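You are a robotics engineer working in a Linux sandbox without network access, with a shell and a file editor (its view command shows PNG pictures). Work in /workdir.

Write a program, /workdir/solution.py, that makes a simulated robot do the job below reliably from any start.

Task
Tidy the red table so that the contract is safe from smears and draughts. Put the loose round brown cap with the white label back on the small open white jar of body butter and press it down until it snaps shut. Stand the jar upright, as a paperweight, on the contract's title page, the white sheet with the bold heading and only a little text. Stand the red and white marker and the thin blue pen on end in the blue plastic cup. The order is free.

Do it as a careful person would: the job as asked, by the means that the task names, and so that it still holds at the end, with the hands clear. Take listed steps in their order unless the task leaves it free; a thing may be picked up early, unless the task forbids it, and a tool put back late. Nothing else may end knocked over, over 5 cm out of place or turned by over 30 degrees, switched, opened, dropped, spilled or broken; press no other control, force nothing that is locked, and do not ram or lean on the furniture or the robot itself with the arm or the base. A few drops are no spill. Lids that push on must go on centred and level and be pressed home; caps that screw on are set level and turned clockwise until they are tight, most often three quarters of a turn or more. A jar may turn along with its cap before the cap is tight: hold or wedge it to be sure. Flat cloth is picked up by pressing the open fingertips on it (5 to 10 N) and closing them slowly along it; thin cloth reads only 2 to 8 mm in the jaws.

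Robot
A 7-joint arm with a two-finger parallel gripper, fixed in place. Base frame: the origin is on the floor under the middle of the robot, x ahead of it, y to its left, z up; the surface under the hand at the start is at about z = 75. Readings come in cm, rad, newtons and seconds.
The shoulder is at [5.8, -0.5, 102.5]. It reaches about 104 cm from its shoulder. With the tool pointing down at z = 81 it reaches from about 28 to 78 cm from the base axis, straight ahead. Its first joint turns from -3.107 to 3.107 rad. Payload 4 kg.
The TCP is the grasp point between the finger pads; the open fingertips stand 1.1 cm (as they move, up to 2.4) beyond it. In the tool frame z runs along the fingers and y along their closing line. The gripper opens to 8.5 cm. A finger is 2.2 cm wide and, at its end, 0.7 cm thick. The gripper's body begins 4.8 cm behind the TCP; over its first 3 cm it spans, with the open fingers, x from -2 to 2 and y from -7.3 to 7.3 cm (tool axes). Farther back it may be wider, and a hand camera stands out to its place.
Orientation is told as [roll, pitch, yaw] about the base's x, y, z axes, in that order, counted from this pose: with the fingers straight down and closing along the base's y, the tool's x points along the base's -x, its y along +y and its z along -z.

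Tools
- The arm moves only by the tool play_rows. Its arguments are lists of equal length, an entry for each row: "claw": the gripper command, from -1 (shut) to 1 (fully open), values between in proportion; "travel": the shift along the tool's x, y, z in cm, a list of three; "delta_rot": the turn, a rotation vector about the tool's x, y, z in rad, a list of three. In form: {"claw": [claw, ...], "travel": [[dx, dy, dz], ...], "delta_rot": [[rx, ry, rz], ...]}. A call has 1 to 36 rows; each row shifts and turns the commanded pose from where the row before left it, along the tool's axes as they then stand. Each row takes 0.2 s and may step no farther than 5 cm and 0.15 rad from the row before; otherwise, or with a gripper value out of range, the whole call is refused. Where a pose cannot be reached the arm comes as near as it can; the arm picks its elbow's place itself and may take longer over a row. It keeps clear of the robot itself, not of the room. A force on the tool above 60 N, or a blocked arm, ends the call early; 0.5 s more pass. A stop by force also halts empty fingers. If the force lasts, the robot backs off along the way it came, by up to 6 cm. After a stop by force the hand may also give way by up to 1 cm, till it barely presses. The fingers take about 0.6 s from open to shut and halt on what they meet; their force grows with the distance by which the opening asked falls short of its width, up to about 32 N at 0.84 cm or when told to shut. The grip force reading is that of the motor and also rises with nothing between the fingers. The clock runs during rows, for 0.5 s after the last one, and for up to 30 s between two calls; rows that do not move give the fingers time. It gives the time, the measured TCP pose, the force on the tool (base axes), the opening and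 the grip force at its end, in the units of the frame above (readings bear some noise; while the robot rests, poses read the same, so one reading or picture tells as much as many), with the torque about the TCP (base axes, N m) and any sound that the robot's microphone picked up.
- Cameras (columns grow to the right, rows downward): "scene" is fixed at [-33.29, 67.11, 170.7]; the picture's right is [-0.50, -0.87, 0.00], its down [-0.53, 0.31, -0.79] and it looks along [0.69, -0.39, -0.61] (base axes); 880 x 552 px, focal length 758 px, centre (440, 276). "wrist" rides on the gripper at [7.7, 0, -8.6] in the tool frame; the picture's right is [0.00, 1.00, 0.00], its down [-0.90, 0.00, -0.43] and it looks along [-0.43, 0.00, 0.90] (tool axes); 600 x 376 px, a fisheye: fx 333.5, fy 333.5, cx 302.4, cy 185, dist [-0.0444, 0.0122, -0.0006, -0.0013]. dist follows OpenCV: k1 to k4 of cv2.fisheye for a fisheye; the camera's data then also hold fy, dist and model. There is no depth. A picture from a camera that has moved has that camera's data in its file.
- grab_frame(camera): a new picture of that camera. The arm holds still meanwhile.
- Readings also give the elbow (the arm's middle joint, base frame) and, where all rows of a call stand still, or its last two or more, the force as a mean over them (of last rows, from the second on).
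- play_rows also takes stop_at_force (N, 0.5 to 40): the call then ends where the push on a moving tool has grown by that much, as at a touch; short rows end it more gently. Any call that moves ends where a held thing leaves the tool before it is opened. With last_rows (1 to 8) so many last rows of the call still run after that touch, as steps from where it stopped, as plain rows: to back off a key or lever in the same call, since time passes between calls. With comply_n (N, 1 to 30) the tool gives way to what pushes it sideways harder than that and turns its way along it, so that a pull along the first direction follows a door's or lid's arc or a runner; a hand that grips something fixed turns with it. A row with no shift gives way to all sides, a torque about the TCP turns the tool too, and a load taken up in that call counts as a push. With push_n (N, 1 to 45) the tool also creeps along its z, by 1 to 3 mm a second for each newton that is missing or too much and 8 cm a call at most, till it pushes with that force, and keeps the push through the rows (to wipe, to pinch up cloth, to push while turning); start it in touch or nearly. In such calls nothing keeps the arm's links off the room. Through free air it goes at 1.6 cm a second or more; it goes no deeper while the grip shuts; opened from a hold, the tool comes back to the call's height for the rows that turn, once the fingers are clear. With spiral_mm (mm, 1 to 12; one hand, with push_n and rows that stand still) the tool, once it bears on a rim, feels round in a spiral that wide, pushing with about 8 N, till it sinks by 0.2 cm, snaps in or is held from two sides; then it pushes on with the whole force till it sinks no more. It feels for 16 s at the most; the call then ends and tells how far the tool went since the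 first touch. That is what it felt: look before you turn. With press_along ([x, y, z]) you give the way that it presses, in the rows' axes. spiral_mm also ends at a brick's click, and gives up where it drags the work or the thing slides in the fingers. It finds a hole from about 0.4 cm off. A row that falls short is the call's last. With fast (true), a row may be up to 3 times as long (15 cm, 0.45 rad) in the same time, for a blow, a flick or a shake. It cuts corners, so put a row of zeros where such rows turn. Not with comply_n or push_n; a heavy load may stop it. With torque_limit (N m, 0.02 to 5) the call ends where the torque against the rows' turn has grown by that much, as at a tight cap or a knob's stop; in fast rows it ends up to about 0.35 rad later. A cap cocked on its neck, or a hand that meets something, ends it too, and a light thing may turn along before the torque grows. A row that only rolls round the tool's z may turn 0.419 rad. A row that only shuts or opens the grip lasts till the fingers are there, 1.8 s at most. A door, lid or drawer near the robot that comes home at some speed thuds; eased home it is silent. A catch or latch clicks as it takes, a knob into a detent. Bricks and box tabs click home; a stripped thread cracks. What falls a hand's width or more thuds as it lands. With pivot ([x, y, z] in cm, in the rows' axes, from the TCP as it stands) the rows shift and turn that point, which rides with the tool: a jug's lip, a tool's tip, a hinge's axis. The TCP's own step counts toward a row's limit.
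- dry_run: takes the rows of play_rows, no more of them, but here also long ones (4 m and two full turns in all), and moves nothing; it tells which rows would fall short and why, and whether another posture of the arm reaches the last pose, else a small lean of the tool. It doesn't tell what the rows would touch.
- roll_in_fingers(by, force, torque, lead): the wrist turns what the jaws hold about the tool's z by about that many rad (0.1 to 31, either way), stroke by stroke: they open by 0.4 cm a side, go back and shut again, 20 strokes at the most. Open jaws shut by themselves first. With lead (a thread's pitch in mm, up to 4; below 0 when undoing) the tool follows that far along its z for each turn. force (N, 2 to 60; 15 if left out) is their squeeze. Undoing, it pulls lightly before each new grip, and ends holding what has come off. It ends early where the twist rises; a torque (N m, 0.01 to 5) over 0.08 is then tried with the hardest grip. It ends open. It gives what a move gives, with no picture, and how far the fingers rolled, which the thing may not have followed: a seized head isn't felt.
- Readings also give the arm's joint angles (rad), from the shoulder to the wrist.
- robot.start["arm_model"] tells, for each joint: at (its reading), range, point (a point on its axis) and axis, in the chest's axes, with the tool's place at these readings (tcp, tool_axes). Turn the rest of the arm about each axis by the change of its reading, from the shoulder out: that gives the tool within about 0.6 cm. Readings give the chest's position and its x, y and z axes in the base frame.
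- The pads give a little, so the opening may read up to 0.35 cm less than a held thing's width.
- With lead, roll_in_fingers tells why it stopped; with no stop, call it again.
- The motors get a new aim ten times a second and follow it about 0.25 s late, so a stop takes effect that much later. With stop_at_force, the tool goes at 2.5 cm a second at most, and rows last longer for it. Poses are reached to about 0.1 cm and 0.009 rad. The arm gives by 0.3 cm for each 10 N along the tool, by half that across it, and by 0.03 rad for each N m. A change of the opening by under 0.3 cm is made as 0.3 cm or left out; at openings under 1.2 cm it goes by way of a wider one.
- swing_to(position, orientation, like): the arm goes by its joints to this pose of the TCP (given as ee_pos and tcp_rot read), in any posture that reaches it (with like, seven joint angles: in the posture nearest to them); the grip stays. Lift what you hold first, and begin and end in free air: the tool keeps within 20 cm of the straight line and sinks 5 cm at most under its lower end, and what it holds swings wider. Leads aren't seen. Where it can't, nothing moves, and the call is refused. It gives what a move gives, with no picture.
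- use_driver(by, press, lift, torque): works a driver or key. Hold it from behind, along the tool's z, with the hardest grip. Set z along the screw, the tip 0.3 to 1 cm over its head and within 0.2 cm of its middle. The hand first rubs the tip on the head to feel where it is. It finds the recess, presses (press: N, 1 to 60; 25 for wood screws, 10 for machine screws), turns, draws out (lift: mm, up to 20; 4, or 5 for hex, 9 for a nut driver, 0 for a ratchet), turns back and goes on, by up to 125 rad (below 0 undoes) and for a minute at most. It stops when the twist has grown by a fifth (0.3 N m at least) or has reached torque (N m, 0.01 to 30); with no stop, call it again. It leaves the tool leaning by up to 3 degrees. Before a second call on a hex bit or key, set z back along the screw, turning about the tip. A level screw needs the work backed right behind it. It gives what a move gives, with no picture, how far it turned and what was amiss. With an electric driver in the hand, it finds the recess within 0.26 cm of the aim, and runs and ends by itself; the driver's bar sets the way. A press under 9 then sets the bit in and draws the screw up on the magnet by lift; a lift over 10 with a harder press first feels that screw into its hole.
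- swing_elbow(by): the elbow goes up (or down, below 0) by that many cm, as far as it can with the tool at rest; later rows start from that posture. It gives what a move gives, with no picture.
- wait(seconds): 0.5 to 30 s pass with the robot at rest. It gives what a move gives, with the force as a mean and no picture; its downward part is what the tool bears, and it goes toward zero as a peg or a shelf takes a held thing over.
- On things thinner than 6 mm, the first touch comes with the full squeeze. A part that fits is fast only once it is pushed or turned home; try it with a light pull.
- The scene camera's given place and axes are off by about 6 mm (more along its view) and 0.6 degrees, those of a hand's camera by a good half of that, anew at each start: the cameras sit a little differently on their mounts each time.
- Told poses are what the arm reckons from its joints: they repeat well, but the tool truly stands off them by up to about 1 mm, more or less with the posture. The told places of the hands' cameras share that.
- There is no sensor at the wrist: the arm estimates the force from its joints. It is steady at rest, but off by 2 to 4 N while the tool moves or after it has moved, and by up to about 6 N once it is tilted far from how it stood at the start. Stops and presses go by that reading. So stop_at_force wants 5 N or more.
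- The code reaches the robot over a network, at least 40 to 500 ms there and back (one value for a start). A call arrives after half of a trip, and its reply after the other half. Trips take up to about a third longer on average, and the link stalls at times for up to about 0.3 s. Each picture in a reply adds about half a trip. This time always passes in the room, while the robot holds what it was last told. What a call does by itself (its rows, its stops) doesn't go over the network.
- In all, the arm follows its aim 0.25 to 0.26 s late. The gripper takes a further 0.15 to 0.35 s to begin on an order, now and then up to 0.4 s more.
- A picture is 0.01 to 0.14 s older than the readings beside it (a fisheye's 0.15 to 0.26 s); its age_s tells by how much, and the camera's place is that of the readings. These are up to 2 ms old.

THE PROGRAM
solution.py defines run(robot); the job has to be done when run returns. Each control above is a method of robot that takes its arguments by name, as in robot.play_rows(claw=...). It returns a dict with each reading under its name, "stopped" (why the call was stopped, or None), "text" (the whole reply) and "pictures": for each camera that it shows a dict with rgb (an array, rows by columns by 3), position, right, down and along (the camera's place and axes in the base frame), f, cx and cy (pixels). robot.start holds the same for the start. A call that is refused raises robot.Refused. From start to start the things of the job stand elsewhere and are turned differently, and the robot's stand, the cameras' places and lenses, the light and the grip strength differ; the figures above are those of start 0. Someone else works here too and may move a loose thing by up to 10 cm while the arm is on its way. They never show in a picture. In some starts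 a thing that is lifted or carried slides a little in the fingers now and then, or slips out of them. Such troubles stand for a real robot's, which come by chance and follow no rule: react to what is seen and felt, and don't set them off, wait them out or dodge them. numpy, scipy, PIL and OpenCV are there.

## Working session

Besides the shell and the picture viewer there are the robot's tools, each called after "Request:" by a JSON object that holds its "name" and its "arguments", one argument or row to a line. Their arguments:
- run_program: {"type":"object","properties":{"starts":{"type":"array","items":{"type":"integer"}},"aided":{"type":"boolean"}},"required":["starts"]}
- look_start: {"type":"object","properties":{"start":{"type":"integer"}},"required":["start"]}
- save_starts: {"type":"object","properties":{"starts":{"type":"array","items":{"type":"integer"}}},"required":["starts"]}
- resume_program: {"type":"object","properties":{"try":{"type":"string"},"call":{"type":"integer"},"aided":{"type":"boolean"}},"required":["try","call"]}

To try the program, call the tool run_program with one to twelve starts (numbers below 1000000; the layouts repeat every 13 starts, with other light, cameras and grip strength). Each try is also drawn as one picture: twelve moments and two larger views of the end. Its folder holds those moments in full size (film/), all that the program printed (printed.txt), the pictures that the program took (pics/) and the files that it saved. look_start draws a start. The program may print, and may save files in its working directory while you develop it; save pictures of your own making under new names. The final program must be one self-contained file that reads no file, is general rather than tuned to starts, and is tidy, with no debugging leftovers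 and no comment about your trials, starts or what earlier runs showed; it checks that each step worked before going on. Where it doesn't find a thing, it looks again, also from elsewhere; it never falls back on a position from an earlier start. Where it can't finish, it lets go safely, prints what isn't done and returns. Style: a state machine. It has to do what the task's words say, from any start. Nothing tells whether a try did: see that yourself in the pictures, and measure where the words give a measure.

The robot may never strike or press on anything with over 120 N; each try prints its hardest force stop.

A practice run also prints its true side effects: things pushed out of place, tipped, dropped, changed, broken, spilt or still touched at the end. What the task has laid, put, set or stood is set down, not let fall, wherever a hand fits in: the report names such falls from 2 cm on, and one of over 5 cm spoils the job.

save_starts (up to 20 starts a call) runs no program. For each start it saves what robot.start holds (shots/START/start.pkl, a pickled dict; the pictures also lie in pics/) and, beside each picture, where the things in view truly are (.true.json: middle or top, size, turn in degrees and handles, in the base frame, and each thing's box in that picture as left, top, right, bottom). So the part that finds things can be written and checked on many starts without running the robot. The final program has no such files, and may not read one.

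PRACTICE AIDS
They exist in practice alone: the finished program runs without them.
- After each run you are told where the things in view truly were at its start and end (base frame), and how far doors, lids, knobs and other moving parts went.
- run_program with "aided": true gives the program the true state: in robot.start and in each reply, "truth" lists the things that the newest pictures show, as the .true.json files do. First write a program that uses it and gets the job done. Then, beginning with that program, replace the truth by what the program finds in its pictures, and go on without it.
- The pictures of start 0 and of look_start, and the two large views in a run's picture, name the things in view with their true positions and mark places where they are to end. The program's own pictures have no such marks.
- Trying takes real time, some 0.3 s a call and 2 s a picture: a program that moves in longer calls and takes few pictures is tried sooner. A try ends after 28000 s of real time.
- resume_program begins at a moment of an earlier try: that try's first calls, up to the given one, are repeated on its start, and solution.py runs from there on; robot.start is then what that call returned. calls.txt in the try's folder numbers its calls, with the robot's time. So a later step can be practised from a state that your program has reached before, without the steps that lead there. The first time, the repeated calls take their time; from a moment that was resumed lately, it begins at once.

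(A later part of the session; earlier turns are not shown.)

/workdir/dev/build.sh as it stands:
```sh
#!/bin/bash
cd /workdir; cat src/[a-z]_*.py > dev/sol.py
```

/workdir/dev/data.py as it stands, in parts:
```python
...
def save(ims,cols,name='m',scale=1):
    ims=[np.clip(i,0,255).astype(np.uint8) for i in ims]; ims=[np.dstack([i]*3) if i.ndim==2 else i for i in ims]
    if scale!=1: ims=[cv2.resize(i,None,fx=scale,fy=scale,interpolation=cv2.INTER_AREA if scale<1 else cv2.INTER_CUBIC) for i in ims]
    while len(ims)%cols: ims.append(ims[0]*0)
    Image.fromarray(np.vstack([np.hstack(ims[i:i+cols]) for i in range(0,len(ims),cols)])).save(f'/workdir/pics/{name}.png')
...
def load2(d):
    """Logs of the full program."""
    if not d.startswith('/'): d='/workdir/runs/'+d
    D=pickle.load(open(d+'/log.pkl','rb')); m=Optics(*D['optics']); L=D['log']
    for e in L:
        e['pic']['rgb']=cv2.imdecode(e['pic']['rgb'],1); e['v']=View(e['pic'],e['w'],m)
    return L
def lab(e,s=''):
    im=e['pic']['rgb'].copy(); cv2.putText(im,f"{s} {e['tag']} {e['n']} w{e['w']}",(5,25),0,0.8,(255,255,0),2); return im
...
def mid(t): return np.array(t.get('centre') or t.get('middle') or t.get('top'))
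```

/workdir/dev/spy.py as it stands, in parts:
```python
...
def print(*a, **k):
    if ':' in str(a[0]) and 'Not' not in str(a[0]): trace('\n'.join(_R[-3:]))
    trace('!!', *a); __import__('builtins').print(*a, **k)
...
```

```bash
cd /workdir; cat src/f_job.py
```

```text
# ---------------------------------------------------------------------------------- the job

class State(Enum):
    CALIBRATE = auto()
    SURVEY = auto()
    SEARCH = auto()
    INSPECT_CUP = auto()
    CHOOSE = auto()
    TAKE_CAP = auto()
    FIT_CAP = auto()
    PRESS_CAP = auto()
    TAP_CAP = auto()
    TAKE_JAR = auto()
    SET_JAR = auto()
    TAKE_PEN = auto()
    STAND_PEN = auto()
    LAY_PEN = auto()
    RECOVER = auto()
    PUT_ASIDE = auto()
    LET_GO = auto()
    FINISH = auto()
    END = auto()


# Camera stations: reach from the shoulder, azimuth in degrees, height over the table.
SURVEY_STATIONS = [(46, -38, 47), (68, -28, 47), (56, -10, 47), (70, 3, 47), (56, 20, 47), (68, 35, 47),
                   (44, 36, 47), (41, 0, 47)]
SEARCH_STATIONS = [(38, -55, 36), (58, -45, 36), (72, -14, 36), (74, 18, 36), (60, 45, 38), (34, 45, 36),
                   (50, 8, 34), (34, -15, 36)]
CUP_STATIONS = [(-6, 0), (0, -8), (0, 8)]       # camera places beyond the cup and to its left
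GOALS = {"cap": "the cap is not snapped onto the jar", "jar": "the jar does not stand on the title page",
         "marker": "the marker does not stand in the cup", "pen": "the pen does not stand in the cup"}
MOST_TRIES, MOST_SEARCHES = 10, 3
MOST_SETBACKS = 3                   # troubles with one load in the hand, before it is let go
MOST_TROUBLES = 30                  # troubles in all, before nothing new is begun


class Job:
    """One method for each state; each returns the next state, or raises Trouble."""

    def __init__(self, robot):
        self.hand = Hand(robot)
        self.arm = self.hand.arm
        self.clutter = Clutter.unseen()
        self.views, self.cup_views, self.things = [], [], {}
        self.table_error = 0.0
        self.goal = self.grip = None
        self.snapped = False
        self.tries, self.searches, self.setbacks, self.troubles = Counter(), 0, 0, 0

    def run(self):
        state = State.CALIBRATE
        while state is not State.END:
            try:
                state = getattr(self, state.name.lower())()
            except (Trouble, ValueError, self.hand.robot.Refused) as trouble:
                print(f"{state.name}: {trouble}")
                self.troubles += 1
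                state = State.RECOVER if self.troubles < MOST_TROUBLES + 2 * MOST_SETBACKS else State.FINISH

    @property
    def planner(self):
        return Planner(self.arm, self.clutter, variety=1.5 * max(self.tries[self.goal] - 1, 0))

    # ---- looking

    def tour(self, stations):
        views = []
        for reach, degrees, height in stations:
            azimuth = np.radians(degrees)
            camera = at_height(self.arm.shoulder + reach * heading(azimuth), height)
            views.append(self.hand.view_from(camera, azimuth, self.clutter))
        return views

    def calibrate(self):
        views = self.tour(SURVEY_STATIONS)
        camera = at_height(self.arm.shoulder + 47 * heading(-0.17), 27)
        near = [self.hand.view_from(camera, azimuth, self.clutter) for azimuth in (-2.45, -0.95, 0.65, 2.15)]
        self.hand.optics, self.views = calibrate(views + near), views
        return State.INSPECT_CUP

    def survey(self):
        self.views = self.tour(SURVEY_STATIONS)
        return State.INSPECT_CUP

    def search(self):
        self.searches += 1
        self.views = self.tour(np.add(SEARCH_STATIONS, [2 * self.searches, 0, 0]))
        return State.INSPECT_CUP

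    def view_over(self, place, height, beyond=0.0, left=0.0):
        azimuth = self.arm.azimuth(place)
        camera = at_height(place, height) + about(2, azimuth) @ [beyond, left, 0.0]
        cramped = gap_between(camera, self.arm.shoulder) < 40
        return self.hand.view_from(camera, azimuth + 1.2 * cramped, self.clutter)

    def inspect_cup(self):
        """Look into the cup from several sides."""
        cup = search(self.views, "cup")
        self.cup_views = [self.view_over(cup.place, 37, *shift) for shift in CUP_STATIONS if cup.score > 0.25]
        return State.CHOOSE

    def take_stock(self):
        views = self.views
        things = {name: find(views, name) for name in ("page", "shut jar")}
        things["cup"] = self.cup_views and find(self.cup_views, "cup", square(self.cup_views[0].place, 22))
        if not things["shut jar"]:
            things.update({name: find(views, name) for name in ("open jar", "cap")})
        for name in PENS:
            standing = things["cup"] and search_standing(self.cup_views, name, things["cup"])
            things[name] = find(views, name)
            if standing and standing.score > (things[name].score if things[name] else STANDING_SURE):
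                things[name] = standing
        self.things = {name: found for name, found in things.items() if found}
        self.clutter = Clutter.seen_in(views, self.things)
        self.snapped &= "open jar" not in self.things or "cap" not in self.things

    def undone(self):
        jar, page = self.things.get("shut jar"), self.things.get("page")
        done = {"cap": jar and self.snapped, "jar": jar and page and gap_between(jar.place, page.place) < 4.0,
                **{name: isinstance(self.things.get(name), Standing) for name in PENS}}
        return [goal for goal in GOALS if not done[goal]]

    def choose(self):
        self.take_stock()
        needs = {"cap": {"shut jar"} if "shut jar" in self.things else {"cap", "open jar"},
                 "jar": {"shut jar", "page"}, **{name: {name, "cup"} for name in PENS}}
        goals = [goal for goal in self.undone() if self.tries[goal] < MOST_TRIES and (goal != "jar" or self.snapped)]
        for goal in goals if self.troubles < MOST_TROUBLES else []:
            if needs[goal] <= set(self.things):
                self.goal, self.setbacks = goal, 0
                self.tries[goal] += 1
                return {"cap": State.TAKE_CAP, "jar": State.TAKE_JAR}.get(goal, State.TAKE_PEN)
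            if self.searches < MOST_SEARCHES:
                return State.SEARCH
        return State.FINISH

    def note(self, name, found):
        self.things[name] = found
        self.clutter.posts[name] = posts_of(name, found)

    def sight(self, view, name):
        """The thing in this view, near where it was seen last."""
        found = find([view], name, square(self.things[name].place, 12))
        if found and name in RIMS:
            rim = rim_of(view, name, found.place)
            if rim.share > 0.6 and abs(rim.radius - RIMS[name]) < 0.15:
                found = found._replace(place=at_height(rim.centre, 0))
        return found

    def look_down_on(self, name):
        """Renew a thing's place from straight above it."""
        misses = 0
        for _ in range(5):
            place, aside = self.things[name].place, (0, -7, 7)[misses % 3]
            found = self.sight(self.view_over(place, 28 + abs(aside), left=aside), name)
            misses = 0 if found else misses + 1
            if found:
                self.note(name, found)
                if gap_between(found.place, place) < 2.5:
                    return
        raise Trouble(f"the {name} is not where it was seen")

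    # ---- taking

    def take(self, name, plan):
        """Grasp a thing, after a last look from just above it has shown that it is still in place."""
        hand = self.hand
        for _ in range(3):
            self.look_down_on(name)
            known = self.things[name]
            grip = plan(known)
            hand.open_to(grip.opening)
            above = self.arm.drawn_in(grip.place + HOVER * UP, grip.axes)
            hand.travel(above, grip.axes, self.clutter)
            hand.move(grip.place + 3.4 * UP, grip.axes, stop_at_force=10)
            view = hand.look()
            seen = name in RIMS and self.sight(view, name)
            if gap_between(seen.place, known.place) < 0.6 if seen else not is_gone(view, name, known):
                break
            hand.move(above)
            hand.open_to(FULL_OPEN)
            self.note(name, seen or known)
        else:
            raise Trouble(f"the {name} was not seen between the fingers")
        if name in PENS:
            grip = grip._replace(place=grip.place + self.feel_for_table(grip) * UP)
        else:
            hand.move(grip.place, step=0.5, stop_at_force=8)
        missed_by = (hand.place - grip.place) @ grip.axes * [1, 0, 1]
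        self.grip = grip._replace(place=hand.place, anchor=grip.anchor - missed_by)
        hand.grasp(self.grip)
        self.clutter = self.clutter.but(name)

    def feel_for_table(self, grip):
        """Bring the fingertips to just over what the pen lies on; tells how much higher than planned that is."""
        hand = self.hand
        higher = hand.set_down(grip.place) - 0.06
        if higher > 2.6:
            raise Trouble("the fingers met something beside the pen")
        self.table_error = np.clip(higher, -0.35, 0.35)
        hand.move(hand.place + 0.15 * UP)
        if abs(grip.axes[2, 1]) > 0.05:                     # tilted fingers get deeper when they are nearly shut
            hand.open_to(grip.width + 0.55)
            hand.set_down(hand.place - 0.4 * UP, 0.4)
            hand.move(hand.place + 0.06 * UP)
        return higher

    def carry(self, place, axes, level=None):
        """Carry the load to a pose, beginning at the same level unless another is given."""
        hand = self.hand
        start = np.array([*hand.place[:2], level or place[2]])
        poses = self.planner.carriage(self.grip, (start, hand.axes), (place, axes))
        hand.move(poses[0][0], step=1.0)
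        if not hand.follow(poses[1:]):
            raise Trouble("the hand was stopped on its way")

    def leave(self, opening):
        """Let go and draw the fingers back along themselves."""
        hand = self.hand
        hand.release(opening)
        hand.move(hand.place - 5 * hand.axes[:, 2], step=1.0)
        hand.rise_to(hand.place[2] + 8)
        hand.open_to(FULL_OPEN)

    # ---- the cap

    def take_cap(self):
        """Take the cap off the table, or off the jar if it lies loose on that."""
        name, jar = ("shut jar", "shut jar") if "shut jar" in self.things else ("cap", "open jar")
        seat = at_height(self.things[jar].place, CAP_RISE + CAP_HEIGHT)
        self.take(name, lambda found: self.planner.round_grip(name, found, seat, [0.0, 0.1, 0.2]))
        self.note("open jar", self.things[jar])
        return State.FIT_CAP

    def label_in_hand(self, view):
        """Where the middle of the held cap's top is; the cap has to lie level."""
        top = self.hand.place + self.hand.axes @ self.grip.anchor
        found = find([view], "cap", square(top, 2.0), top[2] - TABLE)
        label = found and rim_of(view, "cap", found.place, top[2] - TABLE)
        if not label or label.share < 0.5 or label.oval > 0.08:
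            raise Trouble("the cap does not lie level in the fingers")
        view.hide(circle(label.centre, CAP_RADIUS + 0.2))
        return view.place + (label.centre - view.place) * LABEL_RADIUS / label.radius

    def fit_cap(self):
        hand = self.hand
        for _ in range(3):
            known = self.things["open jar"]
            seat, axes = self.planner.round_pose(self.grip, at_height(known.place, CAP_RISE + CAP_HEIGHT), JAR_LOOK[0])
            self.carry(seat - JAR_LOOK[0] * heading(azimuth_of(axes[:, 0])) + 1.5 * UP, axes)
            hand.rise_to(seat[2] + JAR_LOOK[1])
            view = hand.look()
            label = self.label_in_hand(view)
            jar = self.sight(view, "open jar")
            if not jar:
                raise Trouble("the jar is not where it was seen")
            self.note("open jar", jar)
            if gap_between(jar.place, known.place) < 1.5:
                break
        else:
            raise Trouble("the jar does not stay in its place")
        seat = hand.place + at_height(jar.place, CAP_RISE + CAP_HEIGHT) - label
        hand.move(np.array([*seat[:2], hand.place[2]]))
        hand.heard = ""
        if abs(hand.set_down(seat, 0.8)) > 0.8:
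            raise Trouble("the cap did not come to lie on the jar")
        return State.PRESS_CAP

    def press_cap(self):
        """Press the cap home as it is held; if it slides in the fingers, press with their tips."""
        hand = self.hand
        deepest = hand.place[2] - 1.0
        self.snapped = hand.press((14, 19, 25), deepest)
        if not self.snapped and hand.place[2] > deepest:
            raise Trouble("the cap did not snap")
        self.leave(FULL_OPEN)
        return State.SURVEY if self.snapped else State.TAP_CAP

    def tap_cap(self):
        hand = self.hand
        hand.open_to(0.0)
        top = at_height(self.things["open jar"].place, CAP_RISE + CAP_HEIGHT)
        touch = top - hand.axes[:, 2] * finger_reach(0.0)
        hand.move(np.array([*touch[:2], hand.place[2]]))
        self.snapped = abs(hand.set_down(touch, 0.8)) < 0.8 and hand.press((15, 22, 30), touch[2] - 1.0)
        self.leave(0.0)
        return State.SURVEY

    # ---- the jar

    def take_jar(self):
        top = at_height(self.things["page"].place, SHUT_JAR_HEIGHT)
        self.take("shut jar", lambda found: self.planner.round_grip("shut jar", found, top, [0.35, 0.5, 0.2, 0.65]))
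        return State.SET_JAR

    def set_jar(self):
        place, axes = self.planner.round_pose(self.grip, at_height(self.things["page"].place, SHUT_JAR_HEIGHT + 0.1))
        self.carry(place + 3.1 * UP, axes)
        if self.hand.set_down(place, 0.8) > 0.8:
            raise Trouble("the jar did not come to stand on the page")
        self.leave(FULL_OPEN)
        return State.SURVEY

    # ---- the pens

    def take_pen(self):
        self.take(self.goal, lambda found: self.planner.pen_grip(self.goal, found, self.things["cup"]))
        self.hand.move(self.hand.place + 3 * UP, step=1.0)
        self.hand.rise_to(self.grip.place[2] + HOVER)
        return State.LAY_PEN if self.grip.makeshift else State.STAND_PEN

    def lay_pen(self):
        hand = self.hand
        place, axes = self.planner.lay_pose(self.goal, self.grip)
        hand.travel(self.arm.drawn_in(place + HOVER * UP, axes), axes, self.clutter)
        hand.move(place + 4 * UP)
        hand.set_down(place - 0.1 * UP, 0.8)
        self.leave(self.grip.opening)
        return State.SURVEY

    def follow_pen(self, view):
        """Allow for a pen that has shifted in the fingers."""
        held = held_pen(view, self.goal, self.hand.place, self.hand.axes, self.grip)
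        if held.score > 0.45 and np.linalg.norm(held.foot - self.grip.anchor) > 0.6:
            self.hand.load = pen_balls(self.goal, held.foot, held.way)
            self.grip = self.grip._replace(anchor=held.foot, lean=-np.arcsin(held.way[2]), load=self.hand.load)

    def stand_pen(self):
        hand, name = self.hand, self.goal
        for _ in range(3):
            known = self.things["cup"]
            facing = self.planner.insertion(name, self.grip, known).facing
            self.carry(*cup_look(known, facing), hand.place[2])
            view = hand.look()
            self.follow_pen(view)
            cup = self.sight(view, "cup")
            if not cup:
                raise Trouble("the cup is not where it was seen")
            self.note("cup", cup)
            for other, found in self.things.items():
                if isinstance(found, Standing):
                    self.note(other, found._replace(foot=found.foot + cup.place - known.place))
            if gap_between(cup.place, known.place) < 2.0:
                break
        else:
            raise Trouble("the cup does not stay in its place")
        way = self.planner.insertion(name, self.grip, cup, [facing])
        hand.move(way.entry, way.axes, step=1.5)
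        if hand.set_down(way.seat + self.table_error * UP, 0.7) > 2.5:
            raise Trouble(f"the {name} did not come to stand on the cup's floor")
        self.leave(self.grip.width + 1.4)
        return State.SURVEY

    # ---- setbacks and the end

    def put_aside(self):
        """Set the held cap or jar on a free spot; the height at which it touches tells which it is."""
        hand = self.hand
        hand.move(hand.place + 1.5 * UP)
        place, axes = self.planner.round_pose(self.grip, at_height(self.planner.free_spot(hand.place), CAP_HEIGHT))
        self.carry(place + (CAP_RISE + 3) * UP, axes)
        hand.move(place + (CAP_RISE + 1.2) * UP)
        self.snapped = hand.set_down(place, CAP_RISE + 1.0) > CAP_RISE - 1.0
        self.leave(FULL_OPEN)
        return State.SURVEY

    def recover(self):
        hand = self.hand
        hand.stay()
        if hand.load_width and hand.opening > 0.4:
            hand.load_width = hand.opening
            self.setbacks += 1
            if self.setbacks > MOST_SETBACKS:
                return State.LET_GO
            if self.goal not in PENS:
                return State.PUT_ASIDE
            hand.rise_to(TABLE + 24)
            return State.LAY_PEN
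        hand.release(min(hand.opening + 1.5, FULL_OPEN))
        hand.rise_to(TABLE + 22)
        hand.open_to(FULL_OPEN)
        return State.SURVEY if self.views else State.CALIBRATE

    def let_go(self):
        """The last resort: lower the load straight down till it touches, and leave it there."""
        hand = self.hand
        hand.load_width = None
        hand.follow([(at_height(hand.place, 1.0), hand.axes)], 0.4, stop_at_force=7)
        self.leave(min(hand.opening + 1.5, FULL_OPEN))
        return State.SURVEY

    def finish(self):
        for goal in self.undone():
            print("Not done:", GOALS[goal])
        return State.END


def run(robot):
    Job(robot).run()
```

```bash
cd /workdir; cat src/e_hand.py; cat src/d_plan.py
```

```text
# ---------------------------------------------------------------------------------- motion

NO_LOAD = np.zeros((0, 4))
WIDTH_PLAY = 0.38


class Hand:
    """The robot's controls in terms of poses in the base frame."""

    def __init__(self, robot):
        self.robot, self.arm = robot, Arm(robot.start)
        self.claw, self.heard = 1.0, ""
        self.optics = Optics()
        self.load, self.load_width = NO_LOAD, None
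        self.note(robot.start)

    def note(self, reply):
        self.place = np.array(reply["ee_pos"], float)
        self.axes = Rotation.from_euler("xyz", reply["tcp_rot"]).as_matrix() @ POINTING_DOWN
        self.joints = np.array(reply["joint angles"], float)
        self.opening = reply["gripper_width"]
        self.stopped = bool(reply.get("stopped"))
        self.heard += str(reply.get("heard") or "")

    def balls(self):
        return np.vstack([hand_balls(self.opening), self.load])

    def look(self):
        self.note(self.robot.wait(seconds=0.5))             # a picture is a little older than its pose
        return View(self.robot.grab_frame(camera="wrist")["pictures"]["wrist"], self.opening, self.optics)

    def play(self, shifts, turns, **options):
        self.note(self.robot.play_rows(claw=[self.claw] * len(shifts), travel=np.asarray(shifts).tolist(),
                                       delta_rot=np.asarray(turns).tolist(), **options))

    def stay(self, rows=3, **options):
        self.play(np.zeros((rows, 3)), np.zeros((rows, 3)), **options)

    def open_to(self, opening):
        self.claw = float(np.clip(2 * opening / FULL_OPEN - 1, -1, 1))
        self.stay()

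    def grasp(self, grip):
        self.open_to(0.0)
        if abs(self.opening - grip.width) > WIDTH_PLAY:
            raise Trouble(f"the fingers shut to {self.opening:.1f} cm, not to about {grip.width:.1f}")
        self.load, self.load_width = grip.load, grip.width

    def keeps_load(self):
        return self.load_width is None or abs(self.opening - self.load_width) < WIDTH_PLAY

    def release(self, opening):
        self.load, self.load_width = NO_LOAD, None
        self.open_to(min(self.opening + 0.4, opening))
        self.open_to(opening)

    def follow(self, poses, step=3.0, **options):
        """Go through the poses in straight lines; tells whether that ended without a stop."""
        rows, place, axes = [], self.place, self.axes
        for next_place, next_axes in poses:
            shift, spin = next_place - place, rotvec_of(axes.T @ next_axes)
            count = int(max(np.linalg.norm(shift) / step, np.linalg.norm(spin) / 0.1)) + 1
            rows += [(place + shift * k / count, axes @ turn(spin * k / count)) for k in range(1, count + 1)]
            place, axes = next_place, next_axes
        for first in range(0, len(rows), 36):
            part = [(self.place, self.axes)] + rows[first:first + 36]
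            steps = [(a[1].T @ (b[0] - a[0]), rotvec_of(a[1].T @ b[1])) for a, b in zip(part, part[1:])]
            self.play(*zip(*steps), **options)
            if not self.keeps_load():
                raise Trouble("the thing slipped out of the fingers")
            if self.stopped:
                return False
            if np.linalg.norm(self.place - part[-1][0]) > 2.0 or turn_between(self.axes, part[-1][1]) > 0.08:
                raise Trouble("the arm fell short of a pose")
        return True

    def move(self, place, axes=None, step=3.0, **options):
        axes = self.axes if axes is None else axes
        for tolerance in (0.3, 0.8):
            if not self.follow([(place, axes)], step, **options):
                raise Trouble("the hand was stopped on its way")
            if np.linalg.norm(self.place - place) < tolerance:
                return
        raise Trouble("the arm fell short of a pose")

    def set_down(self, place, slack=0.5):
        """Lower the hand to where it should touch, and feel for that; tells by how much higher it did."""
        self.follow([(place + (slack + 0.7) * UP, self.axes)], 0.5, stop_at_force=8)
        for _ in range(3):
            if self.follow([(place - 1.4 * UP, self.axes)], 0.12, stop_at_force=5):
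                raise Trouble("nothing was felt under the hand")
            if self.place[2] - place[2] < slack:
                break
        return self.place[2] - place[2]

    def press(self, forces, deepest):
        """Push down, harder and harder, until a snap is heard or the hand sinks to that level; then ease off."""
        down = (-UP @ self.axes).tolist()
        for force in forces:
            if "snap" not in self.heard and self.place[2] > deepest:
                self.stay(5, push_n=force, press_along=down)
        self.stay(7, push_n=2, press_along=down)
        return "snap" in self.heard

    def rise_to(self, level):
        if self.place[2] < level - 0.5:
            self.move(self.arm.drawn_in(np.array([*self.place[:2], level]), self.axes))

    def travel(self, place, axes, clutter):
        """Go to a pose in free air by the joints, as low as the clutter allows."""
        for level in min(self.place[2], place[2]) + np.array([0, 5, 10, 16, 23, 30]):
            self.rise_to(level)
            over = self.arm.drawn_in(np.array([*place[:2], level]), axes) if level > place[2] else place
            route = np.linspace(self.joints, self.arm.posture(over, axes), 24)
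            if clutter.gaps(*self.arm.pose(route), self.balls(), table=True).min() > 3.0:
                break
        else:
            raise Trouble("there is no free way for the arm")
        places, turns = self.arm.pose(route)
        places[-1], turns[-1] = over, axes
        legs = int(np.abs(route[-1] - route[0])[:6].max() / 1.0) + 1
        for leg in np.array_split(np.arange(len(route)), legs):
            if not self.swing(places[leg[-1]], turns[leg[-1]], route[leg[-1]]):
                self.follow(zip(places[leg], turns[leg]))
            if self.stopped or not self.keeps_load():
                raise Trouble("the arm was stopped or lost its load on the way")
        if np.linalg.norm(place - self.place) > 0.3:
            self.move(place, axes)

    def swing(self, place, axes, posture):
        """Tells whether the robot took the order."""
        angles = Rotation.from_matrix(axes @ POINTING_DOWN).as_euler("xyz")
        try:
            self.note(self.robot.swing_to(position=place.tolist(), orientation=angles.tolist(), like=posture.tolist()))
        except self.robot.Refused:
            return False
        return True

    def view_from(self, camera, azimuth, clutter):
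        """A picture straight down from this place of the camera."""
        axes = tool_axes(azimuth, CAMERA_LEAN)
        self.travel(self.arm.drawn_in(camera - axes @ CAMERA_IN_TOOL, axes), axes, clutter)
        return self.look()

# ---------------------------------------------------------------------------------- planning

# `anchor` is the held thing's own point in the tool frame (a cap's top, a pen's foot), `load` is
# the thing as balls in that frame, and `width` is what the shut fingers should read.  A grip
# that is `makeshift` serves only to lay a pen somewhere better.
Grip = namedtuple("Grip", "place axes opening width lean anchor load makeshift", defaults=[False])
Insertion = namedtuple("Insertion", "facing axes entry seat")

AZIMUTHS = np.radians(np.arange(-180, 180, 15))
MOST_STRAIN = 60.0
HOVER = 9.0
PEN_LEAN, PEN_PLAY = 0.3, 1.0       # the fingers' lean toward a pen's foot, and their play on either side of it
CAP_RISE = 4.49                     # how much higher the cap lies loose on the jar than on the table
JAR_LOOK = (6.5, 5.0)               # from how far behind and above its seat the jar is looked at
CUP_LOOK = (8.0, 35.0)              # from how far behind and how high the cup is looked at


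def pen_balls(name, foot, way):
    size = PENS[name]
    spots = foot + np.outer(np.linspace(size.radius, size.length - size.radius, 14), way)
    return np.column_stack([spots, np.full(len(spots), size.radius)])


def cup_look(cup, facing):
    """The pose from which the cup shows beyond the held pen."""
    axes = tool_axes(facing, CAMERA_LEAN)
    return at_height(cup.place, CUP_LOOK[1]) - CUP_LOOK[0] * heading(facing) - axes @ CAMERA_IN_TOOL, axes


class Planner:
    """Chooses grips and ways by their strain: nearness to the clutter and to the joint limits."""

    def __init__(self, arm, clutter, variety=0.0):
        self.arm, self.clutter, self.variety = arm, clutter, variety

    def reach_strain(self, place, axes):
        room = self.arm.room(place, axes)
        return np.where(room > 0.04, 14 * (0.5 - room) ** 2, np.inf)

    def strain(self, places, axes, opening, clutter):
        return sum(clutter.crowding(place, axes, hand_balls(opening)) + self.reach_strain(place, axes) / len(places)
                   for place in places)

    def best(self, strain, what):
        """The least strained choice; after failures some chance is mixed in, so that tries differ."""
        choice = int(np.argmin(strain + self.variety * np.random.default_rng().random(len(strain))))
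        if not strain[choice] < MOST_STRAIN:
            raise Trouble(f"there is no room or reach to {what}")
        return choice

    def turn_strain(self, place, azimuth):
        return 0.15 * wrap(azimuth - self.arm.azimuth(place)) ** 2

    # ---- the cap and the jar, both held by the cap's rim

    def round_strain(self, top, azimuth, lean, depth, names):
        """The strain of holding a cap whose top is at `top`, with the TCP `depth` before that."""
        axes = tool_axes(azimuth, lean)
        place = top + axes[..., 2] * depth[..., None] - 0.4 * UP
        strain = self.strain([place, place + 5 * UP], axes, FULL_OPEN, self.clutter.but(*names))
        return strain + self.turn_strain(place, azimuth), place, axes

    def round_grip(self, name, found, goal, leans):
        """A grip on the cap, loose or on the jar, with which it can also be brought to `goal`."""
        top = at_height(found.place, PATTERNS[name].height)
        lean, azimuth = combinations(leans, AZIMUTHS)
        fingertips = (0.35 - 1.1 * np.sin(lean)) / np.cos(lean) if name == "cap" else np.full_like(lean, 1.5)
        depth = fingertips - finger_reach(2 * CAP_RADIUS)
        strain, places, axes = self.round_strain(top, azimuth, lean, depth, [name])
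        later = self.round_strain(goal, azimuth, lean, depth, [name, "open jar"])[0].reshape(len(leans), -1).min(1)
        k = self.best(strain + np.repeat(later + 0.7 * np.arange(len(leans)), len(AZIMUTHS)), f"take the {name}")
        below = [0.45] if name == "cap" else [0.45, 2.5, SHUT_JAR_HEIGHT - 0.5]
        spots = np.vstack([circle(top - drop * UP, CAP_RADIUS - 0.5, 10) for drop in below])
        load = np.column_stack([(spots - places[k]) @ axes[k], np.full(len(spots), 0.5)])
        return Grip(places[k], axes[k], FULL_OPEN, 2 * CAP_RADIUS, lean[k], (top - places[k]) @ axes[k], load)

    def round_pose(self, grip, top, behind=0.0):
        """The pose that brings the held cap's top to `top`, with room for a halt that far behind it."""
        axes = tool_axes(AZIMUTHS, grip.lean)
        places = top - axes @ grip.anchor
        halts = places + 5 * UP - behind * heading(AZIMUTHS)
        strain = self.strain([places, places + 5 * UP, halts], axes, FULL_OPEN, self.clutter.but("open jar"))
        overhang = (self.clutter.edge + CAP_RADIUS - halts[:, 0]).clip(0)
        k = self.best(strain + self.turn_strain(places, AZIMUTHS) + 0.3 * overhang, "set it down")
        return places[k], axes[k]

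    def tops(self):
        """The clutter's heights with the known things drawn in."""
        tops = self.clutter.heights.copy()
        for x, y, radius, _, high in itertools.chain(*self.clutter.posts.values()):
            tops = np.maximum(tops, high * (distance_from((x, y)) < radius + 0.3))
        return tops

    def free_spot(self, near):
        """A place on the bare table near this one with room for the hand."""
        room = ndimage.distance_transform_edt((self.tops() == 0) & self.clutter.ground, FLOOR_PLAN.step)
        merit = room.clip(0, 10) - 0.1 * distance_from(near) - np.abs(distance_from(self.arm.shoulder) - 50).clip(14)
        return at_height(FLOOR_PLAN.place(np.unravel_index(np.argmax(merit), merit.shape)), 0)

    def low_way(self, start, goal):
        """Places from start to goal that keep away from the taller things and from the table's edge."""
        room = ndimage.distance_transform_edt((self.tops() < 6) & (FLOOR_PLAN.x > self.clutter.edge), FLOOR_PLAN.step)
        reach = distance_from(self.arm.shoulder)
        toll = (1 + 12 * (1 - room / 18).clip(0) ** 2 + (np.abs(reach - 50) - 16).clip(0))[::2, ::2]
        index = np.arange(toll.size).reshape(toll.shape)
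        links = [(index[:-1], index[1:], 1), (index[:, :-1], index[:, 1:], 1),
                 (index[:-1, :-1], index[1:, 1:], 2 ** 0.5), (index[:-1, 1:], index[1:, :-1], 2 ** 0.5)]
        here, there, length = (np.concatenate([np.broadcast_to(link[k], link[0].shape).ravel() for link in links])
                               for k in range(3))
        graph = coo_matrix((length * (toll.flat[here] + toll.flat[there]), (here, there)), (toll.size,) * 2)
        first, last = (np.ravel_multi_index((FLOOR_PLAN.cell(p) / 2).round().astype(int), toll.shape, mode="clip")
                       for p in (start, goal))
        onward = dijkstra(graph, directed=False, indices=last, return_predecessors=True)[1]
        cells = [first]
        while cells[-1] != last:
            cells.append(onward[cells[-1]])
        way = FLOOR_PLAN.place(2 * np.column_stack(np.unravel_index(cells, toll.shape)))
        return np.vstack([start[:2], ndimage.uniform_filter1d(way, 5, axis=0, mode="nearest")[2:-2:2], goal[:2]])

    def carriage(self, grip, start, goal):
        """Poses that carry a load from pose to pose, rising only as far as the clutter asks for."""
        way = self.low_way(start[0], goal[0])
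        turns = [wrap(azimuth_of(axes[:, 0]) - self.arm.azimuth(place)) for place, axes in (start, goal)]
        count = max(len(way), int(abs(turns[1] - turns[0]) / 0.15) + 3)
        way = np.column_stack([np.interp(np.linspace(1, len(way), count), np.arange(len(way)) + 1, c) for c in way.T])
        places = np.column_stack([way, np.linspace(start[0][2], goal[0][2], count)])
        leans = np.linspace(*np.arcsin([start[1][2, 0], goal[1][2, 0]]), count)
        axes = tool_axes(self.arm.azimuth(places) + np.linspace(*turns, count), leans)
        places[1:-1] = [self.arm.drawn_in(*pose) for pose in zip(places[1:-1], axes[1:-1])]
        balls = np.vstack([hand_balls(grip.width), grip.load])
        for _ in range(16):
            places[:, 2] += self.clutter.gaps(places, axes, balls).min(-1) < 0.9
        places[:, 2] = ndimage.maximum_filter1d(places[:, 2], 3)
        if self.arm.room(places, axes).min() < 0:
            raise Trouble("the way for the load is out of reach")
        return list(zip(places, axes))

    # ---- the pens, stood up with the cap down: that end is the heavier, and its clip spoils a grip

    def pen_poses(self, name, middle, angle, length, lean, tilt, facing):
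        """Poses that grip a lying pen `length` from its foot, the foot's place and the poses' strain."""
        size, way = PENS[name], heading(angle)
        axes = turn(way * tilt[:, None]) @ tool_axes(facing, -lean)
        foot = middle + size.radius * UP + way * size.length / 2
        opening = 2 * (size.radius + PEN_PLAY)
        corner = 0.95 * np.abs(np.sin(lean)) + (opening / 2 + 0.3) * np.abs(np.sin(tilt))
        depth = (size.radius - corner) / -axes[:, 2, 2] - finger_reach(opening)
        places = foot - way * length[:, None] + axes[..., 2] * depth[:, None]
        strain = self.strain([places, places + 4 * UP, places + HOVER * UP], axes, opening, self.clutter.but(name))
        return places, axes, foot, strain + 10 * np.abs(tilt) + self.turn_strain(places, facing)

    def pen_grip(self, name, found, cup):
        """A grip near the plain end, with the camera behind that; or else a makeshift one."""
        size = PENS[name]
        tilts = size.radius * np.array([0, -0.17, 0.17, -0.34, 0.34])
        proper = combinations(size.length - np.array([3.2, 2.2, 4.4]), [PEN_LEAN, 0.2, 0.38], tilts[:3], [np.pi], [0])
        others = combinations(np.linspace(7.0, size.length - 2, 4), [0, -0.25, 0.25], tilts, [np.pi, 0], [1])
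        length, lean, tilt, facing, makeshift = np.hstack([proper, others])
        angle = np.full_like(length, found.angle)
        places, axes, feet, strain = self.pen_poses(name, found.place, angle, length, lean, tilt, angle + facing)
        strain += np.where(makeshift, 3 + 2 * self.variety + 0.15 * np.abs(length - size.length / 2) + np.abs(lean),
                           4 * np.abs(lean - PEN_LEAN) + 0.3 * np.abs(length - length[0]))
        while True:
            k = self.best(strain, f"take the {name}")
            anchor = (feet[k] - places[k]) @ axes[k]
            grip = Grip(places[k], axes[k], 2 * (size.radius + PEN_PLAY), 2 * size.radius, lean[k], anchor,
                        pen_balls(name, anchor, -heading(found.angle) @ axes[k]), bool(makeshift[k]))
            if grip.makeshift or self.insertions(name, grip, cup)[0].min() < MOST_STRAIN:
                return grip
            strain[(lean == lean[k]) & (length == length[k])] = np.inf

    def lay_pose(self, name, grip):
        """The pose that lays the held pen on a free spot, turned so that it is easy to take again."""
        spot, middle = self.free_spot(grip.place), grip.load[:, :3].mean(0)
        axes = about(2, AZIMUTHS) @ grip.axes
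        places = (spot - axes @ middle) * [1, 1, 0] + grip.place[2] * UP
        angle, alike = azimuth_of(axes @ (grip.anchor - middle)), np.ones_like(AZIMUTHS)
        strain = self.pen_poses(name, spot, angle, (PENS[name].length - 3.2) * alike, PEN_LEAN * alike, 0 * alike,
                                angle + np.pi)[3]
        strain += self.strain([places, places + HOVER * UP], axes, grip.opening, self.clutter)
        k = self.best(strain + self.turn_strain(places, azimuth_of(axes[..., 0])), f"lay the {name} down")
        return places[k], axes[k]

    def insertions(self, name, grip, cup, facings=AZIMUTHS):
        """Ways for the held pen into the cup, to stand there leaning a little on the rim, and their strain."""
        radius = PENS[name].radius
        facing, aside, slant = combinations(facings, [0, -0.8, 0.8, -1.6, 1.6, -2.3, 2.3], [0.16, 0.11])
        outward = heading(facing + aside)
        axes = turn(np.cross(UP, outward) * slant[:, None]) @ tool_axes(facing, np.pi / 2 - grip.lean)
        foot = CUP_MOUTH - radius - 0.08 - (CUP_HEIGHT - CUP_FLOOR) * np.tan(slant)
        seat = at_height(cup.place, CUP_FLOOR + 0.2 * radius) + outward * foot[:, None] - axes @ grip.anchor
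        entry = seat - outward * (foot[:, None] - 0.7) + (CUP_HEIGHT - CUP_FLOOR + 1.2) * UP
        look, look_axes = cup_look(cup, facing)
        others = self.clutter.but(name)
        strain = self.strain([entry, seat, seat - 5 * axes[..., 2]], axes, 2 * radius + 1.4, others)
        between = turn(Rotation.from_matrix(axes @ look_axes.swapaxes(-1, -2)).as_rotvec() / 2) @ look_axes
        for place, pose in (((look + entry) / 2, between), (entry, axes), ((entry + seat) / 2, axes), (seat, axes)):
            strain += 3 * (np.clip(0.8 - others.but("cup").gaps(place, pose, grip.load), 0, None) ** 2).sum(-1)
        strain += self.reach_strain(look, look_axes) + self.reach_strain((look + entry) / 2, between)
        strain += self.turn_strain(seat, facing)
        wrist_bend = np.abs(self.arm.joints(seat, axes, 0.0)[0][:, 5])
        strain += 0.5 * np.abs(np.abs(aside) - 0.8) + 8 * (0.16 - slant) + 6 * np.clip(0.4 - wrist_bend, 0, None)
        return strain, Insertion(facing, axes, entry, seat)

    def insertion(self, name, grip, cup, facings=AZIMUTHS):
        strain, ways = self.insertions(name, grip, cup, facings)
        k = self.best(strain, f"stand the {name} in the cup")
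        return Insertion(*(part[k] for part in ways))
```

```bash
cd /workdir; cat dev/spy.py dev/data.py dev/tr.sh; ls runs | tail -15; ls runs/025_start142; ls runs/025_start142/pics | tail -80 | tr '\n' ' '
```

```text
# ======================================================================= development only
import pickle, traceback, time as _time
_NAMES = {'cap': 'jar cap', 'shut jar': 'jar cap', 'open jar': 'body butter jar', 'cup': 'plastic cup', 'marker': 'marker pen', 'pen': 'pen', 'page': 'title contract sheet'}
_T = []; _R = []
def trace(*a): _T.append(' '.join(str(x) for x in a))
def print(*a, **k):
    if ':' in str(a[0]) and 'Not' not in str(a[0]): trace('\n'.join(_R[-3:]))
    trace('!!', *a); __import__('builtins').print(*a, **k)
class Spy:
    def __init__(s, robot):
        s.robot = robot; s.start = robot.start; s.Refused = robot.Refused; s.log = []; s.truth = {}; s.last = robot.start; s.job = None; s.tag = ''; s.n = 0
        s.take(robot.start)
    def take(s, r):
        for t in r.get('truth', []) or []: s.truth[t['name']] = t
        if 'ee_pos' in r: s.last = r
    def __getattr__(s, n):
        def call(**k):
            s.n += 1
            try: r = getattr(s.robot, n)(**k)
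            except s.Refused as e: trace('   refused', s.n, n, str(e)[:80]); raise
            s.take(r)
            if 'ee_pos' in r: _R.append(f"      {s.n} {n} {r['ee_pos']} {r['tcp_rot']} w{r['gripper_width']} g{r['grasp_force']} F{r['wrist_force']} {'travel' in k and np.sum(k['travel'], 0)} {r['text'][-90:] if r.get('stopped') else ''}")
            if r.get('stopped') or r.get('heard') or 'out of reach' in r['text']:
                trace('   call', s.n, r.get('clock'), n, r.get('ee_pos'), 'w', r.get('gripper_width'), 'F', r.get('wrist_force'), str(r.get('stopped'))[8:60], r.get('heard'), 'SHORT' * ('out of reach' in r['text']))
            if n == 'grab_frame':
                j = s.job; g = j.grip
                pic = dict(r['pictures'][k['camera']]); pic['rgb'] = cv2.imencode('.png', pic['rgb'])[1]
                s.log.append(dict(tag=s.tag, n=s.n, goal=j.goal, pic=pic, ee=s.last['ee_pos'], rot=s.last['tcp_rot'], w=s.last['gripper_width'], truth=dict(s.truth), fresh=[t['name'] for t in r.get('truth', []) or []], grip=tuple(g) if g and j.hand.load_width else None))
            return r
        return call
def run(robot):
    np.set_printoptions(precision=2, suppress=True, linewidth=200)
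    spy = Spy(robot); job = spy.job = Job(spy)
    def wrap_state(name):
        f = getattr(job, name)
        def g():
            spy.tag = name; t = _time.process_time()
            r = f()
            if name == 'choose':
                trace('stock', spy.n, spy.last['clock'], ' | '.join(f"{k} {v.score:.2f} " + (f"lean {np.degrees(np.arccos(v.way[2])):.0f}" if isinstance(v, Standing) else str(v.place[:2])) for k, v in job.things.items()), '->', r.name, job.goal)
            if False:
                G = job.grip; trace('  ', name, spy.n, 'w', job.hand.opening, 'lean %.2f' % G.lean, 'anchor', G.anchor, 'az %.0f' % np.degrees(azimuth_of(G.axes[:, 0])), 'tilt %.2f' % G.axes[2, 1])
            return r
        setattr(job, name, g)
    for st in State:
        if st is not State.END: wrap_state(st.name.lower())
    gr = job.hand.grasp
    def grasp(G):
        try: gr(G)
        finally: trace('  grasp', spy.n, job.goal, 'w', job.hand.opening, 'g', spy.last['grasp_force'], 'z %.2f' % G.place[2], 'lean %.2f' % G.lean, 'anchor', G.anchor, 'az %.0f' % np.degrees(azimuth_of(G.axes[:, 0])), 'tilt %.2f' % G.axes[2, 1], 'MAKESHIFT' if G.makeshift else '')
    job.hand.grasp = grasp
    fp = job.follow_pen
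    def follow_pen(v):
        a = job.grip; h = held_pen(v, job.goal, job.hand.place, job.hand.axes, a); fp(v); trace('   held %.2f' % h.score, h.foot - a.anchor, 'USED' * (a is not job.grip))
    job.follow_pen = follow_pen
    sd = job.hand.set_down
    def set_down(*a, **k):
        if spy.tag == 'stand_pen': spy.tag = 'entry'; spy.grab_frame(camera='wrist')
        r = sd(*a, **k); trace('   set_down %.2f' % r); return r
    job.hand.set_down = set_down
    try: job.run()
    except Exception: trace(traceback.format_exc()); print('CRASH', traceback.format_exc().splitlines()[-1])
    print('end', spy.n, spy.last['clock'], 'cpu %.0f' % _time.process_time())
    open('trace.txt', 'w').write('\n'.join(_T) + '\n')
    pickle.dump(dict(log=spy.log, optics=tuple(job.hand.optics)), open('log.pkl', 'wb'))
import sys, pickle, glob, numpy as np, cv2, subprocess, time
from PIL import Image
sys.path.insert(0,'/workdir/dev')
subprocess.run(['bash','/workdir/dev/build.sh'])
from sol import *
import sol
np.set_printoptions(precision=2,suppress=True,linewidth=160)
RUNS=sorted(glob.glob('/workdir/runs/01[01]_start*'),key=lambda s:s[-3:])
try: MOUNTS=pickle.load(open('/workdir/dev/mounts.pkl','rb'))
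except Exception: MOUNTS={}
def load(d):
    L=pickle.load(open(d+'/log.pkl','rb')); m=Optics(*MOUNTS[d]) if d in MOUNTS else Optics()
    for e in L: e['v']=View(e['pic'],e['w'],m)
    return L, L[-1]['truth']
def tagged(L,*t): return [e['v'] for e in L if e['tag'] in t]
def save(ims,cols,name='m',scale=1):
    ims=[np.clip(i,0,255).astype(np.uint8) for i in ims]; ims=[np.dstack([i]*3) if i.ndim==2 else i for i in ims]
    if scale!=1: ims=[cv2.resize(i,None,fx=scale,fy=scale,interpolation=cv2.INTER_AREA if scale<1 else cv2.INTER_CUBIC) for i in ims]
    while len(ims)%cols: ims.append(ims[0]*0)
    Image.fromarray(np.vstack([np.hstack(ims[i:i+cols]) for i in range(0,len(ims),cols)])).save(f'/workdir/pics/{name}.png')
N={'cap':'jar cap','open jar':'body butter jar','cup':'plastic cup','marker':'marker pen','pen':'pen','page':'title contract sheet'}
OLD=sorted(glob.glob('/workdir/runs/004_start*'))
def signs_at(V,n,place,angle):
    p=PATTERNS[n]; m=Mosaic(V,Grid(square(place,22),0.1),p.height); out=[]
    def mean(l,z):
        c=np.rint(m.grid.cell(place+z@about(2,angle).T)).astype(int); return m.layer(l)[c[:,0],c[:,1]].mean()
    for s in p.signs:
        d=[mean(s.layer,s.zone)-o for o in ([mean(s.layer,z) for z in s.others] or [0])]
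        out.append(min(d) if s.full>s.none else max(d))
    return np.array(out)
def false_best(V,n,place,r=None):
    best=None; r=r or (8 if n=='page' else 9 if n in PENS else 3)
    x0,x1,y0,y1=WORK_AREA
    for a in ((x0,place[0]-r,y0,y1),(place[0]+r,x1,y0,y1),(place[0]-r,place[0]+r,y0,place[1]-r),(place[0]-r,place[0]+r,place[1]+r,y1)):
        if a[1]-a[0]>1 and a[3]-a[2]>1:
            f=search(V,n,a)
            if best is None or f.score>best.score: best=f
    return best
def load2(d):
    """Logs of the full program."""
    if not d.startswith('/'): d='/workdir/runs/'+d
    D=pickle.load(open(d+'/log.pkl','rb')); m=Optics(*D['optics']); L=D['log']
    for e in L:
        e['pic']['rgb']=cv2.imdecode(e['pic']['rgb'],1); e['v']=View(e['pic'],e['w'],m)
    return L
def lab(e,s=''):
    im=e['pic']['rgb'].copy(); cv2.putText(im,f"{s} {e['tag']} {e['n']} w{e['w']}",(5,25),0,0.8,(255,255,0),2); return im
def pose_of(e): return np.array(e['ee']), Rotation.from_euler('xyz',e['rot']).as_matrix()@POINTING_DOWN
def mid(t): return np.array(t.get('centre') or t.get('middle') or t.get('top'))
#!/bin/bash
for d in "$@"; do echo == $d; sed 's/page [^|]*| //; s/play_rows//; s/in row//; s/[0-9]*: the force on the tool changed.*None/touch/' /workdir/runs/$d/trace.txt | grep -v "touch $" | cut -c1-200; done
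024_start6
024_start7
024_start8
025_start130
025_start131
025_start132
025_start133
025_start134
025_start135
025_start136
025_start137
025_start138
025_start139
025_start140
025_start142
calls.txt
film
film.png
log.pkl
pics
printed.txt
solution.py
trace.txt
435_wrist.json 435_wrist.png 448_wrist.json 448_wrist.png 451_wrist.json 451_wrist.png 454_wrist.json 454_wrist.png 457_wrist.json 457_wrist.png 461_wrist.json 461_wrist.png 464_wrist.json 464_wrist.png 467_wrist.json 467_wrist.png 470_wrist.json 470_wrist.png 473_wrist.json 473_wrist.png 476_wrist.json 476_wrist.png 479_wrist.json 479_wrist.png 482_wrist.json 482_wrist.png 488_wrist.json 488_wrist.png 512_wrist.json 512_wrist.png 515_wrist.json 515_wrist.png 518_wrist.json 518_wrist.png 521_wrist.json 521_wrist.png 524_wrist.json 524_wrist.png 527_wrist.json 527_wrist.png 530_wrist.json 530_wrist.png 533_wrist.json 533_wrist.png 536_wrist.json 536_wrist.png 539_wrist.json 539_wrist.png 543_wrist.json 543_wrist.png 546_wrist.json 546_wrist.png 552_wrist.json 552_wrist.png 566_wrist.json 566_wrist.png 569_wrist.json 569_wrist.png 581_wrist.json 581_wrist.png 584_wrist.json 584_wrist.png 587_wrist.json 587_wrist.png 590_wrist.json 590_wrist.png 593_wrist.json 593_wrist.png 596_wrist.json 596_wrist.png 600_wrist.json 600_wrist.png 603_wrist.json 603_wrist.png 606_wrist.json 606_wrist.png 609_wrist.json 609_wrist.png 612_wrist.json 612_wrist.png 
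```

```bash
cd /workdir/dev; cat > t.py <<'E'
from data import *
L=load2('025_start142')
sel=[e for e in L if (228<e['n']<243) or (372<e['n']<400)]
for e in sel:
    T=e['truth']; print(e['n'],e['tag'],e['ee'],e['w'],'cup',mid(T['plastic cup']),'pen',mid(T['pen']),'marker',mid(T['marker pen']), [k for k in e['fresh'] if 'pen' in k or 'cup' in k])
save([lab(e) for e in sel if e['tag'] in('stand_pen','entry','take_pen')],3)
E
python3 t.py; sed -n 225,246p ../runs/025_start142/calls.txt | cut -c1-200;  sed -n 374,400p ../runs/025_start142/calls.txt | cut -c1-200; grep -n "call 3[89]" ../runs/025_start142/trace.txt
```

```text
238 stand_pen [55.18, 15.59, 98.98] 1.68 cup [58.2 26.4 78.8] pen [ 35.7 -19.3  75.4] marker [55.6 17.4 93. ] ['marker pen', 'cup blue', 'pen', 'plastic cup']
240 entry [59.29, 25.75, 94.82] 1.68 cup [58.2 26.4 78.8] pen [ 35.7 -19.3  75.4] marker [60.4 31.1 91.7] ['marker pen', 'cup blue', 'pen', 'plastic cup']
375 take_pen [35.36, -12.17, 80.9] 2.8 cup [58.1 26.4 78.8] pen [ 35.7 -19.3  75.4] marker [55.8 25.8 82.7] ['marker pen', 'pen', 'plastic cup']
385 stand_pen [60.88, 15.39, 98.83] 0.72 cup [58.1 26.4 78.8] pen [61.9 11.8 92.3] marker [55.8 25.8 82.7] ['marker pen', 'cup blue', 'pen', 'plastic cup']
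387 entry [60.02, 26.61, 96.86] 0.72 cup [56.4 30.3 78.8] pen [58.9 27.8 89.4] marker [56.5 28.5 81.8] ['marker pen', 'cup blue', 'pen', 'plastic cup']
225 487.4 s swing_to
226 490.7 s play_rows
227 492.2 s wait
228 492.6 s grab_frame
229 494.9 s play_rows
230 498.6 s play_rows
231 499.8 s play_rows
232 501.7 s play_rows
233 503.6 s play_rows
234 504.9 s play_rows
235 506.4 s play_rows
236 511.5 s play_rows
237 513.0 s wait
238 513.4 s grab_frame
239 516.5 s play_rows
240 517.0 s grab_frame
241 520.7 s play_rows
242 526.3 s play_rows
243 527.9 s play_rows
244 529.8 s play_rows
245 531.2 s play_rows
246 532.7 s play_rows
374 792.8 s wait
375 793.3 s grab_frame
376 795.5 s play_rows
377 798.9 s play_rows
378 800.1 s play_rows
379 802.2 s play_rows
380 804.0 s play_rows
381 805.3 s play_rows
382 806.5 s play_rows
383 811.9 s play_rows
384 813.4 s wait
385 813.8 s grab_frame
386 816.6 s play_rows
387 817.2 s grab_frame
388 821.2 s play_rows
389 823.6 s play_rows
390 825.5 s play_rows
391 827.3 s play_rows
392 829.3 s play_rows
393 831.0 s play_rows
394 832.9 s play_rows
395 834.4 s play_rows
396 836.8 s play_rows
397 840.3 s swing_to
398 844.1 s swing_to
399 845.5 s wait
400 845.9 s grab_frame
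39:   call 389 823.6 play_rows [60.61, 27.55, 90.01] w 0.72 F [2.2, -0.3, -0.7] in row 7: the force on the tool changed by as much a None 
40:   call 390 825.5 play_rows [60.62, 27.57, 90.0] w 0.72 F [1.9, -0.5, -0.5] in row 5: the force on the tool changed by as much a None 
41:   call 391 827.3 play_rows [60.62, 27.59, 89.99] w 0.72 F [2.2, -1.1, 0.4] in row 5: the force on the tool changed by as much a None 
```

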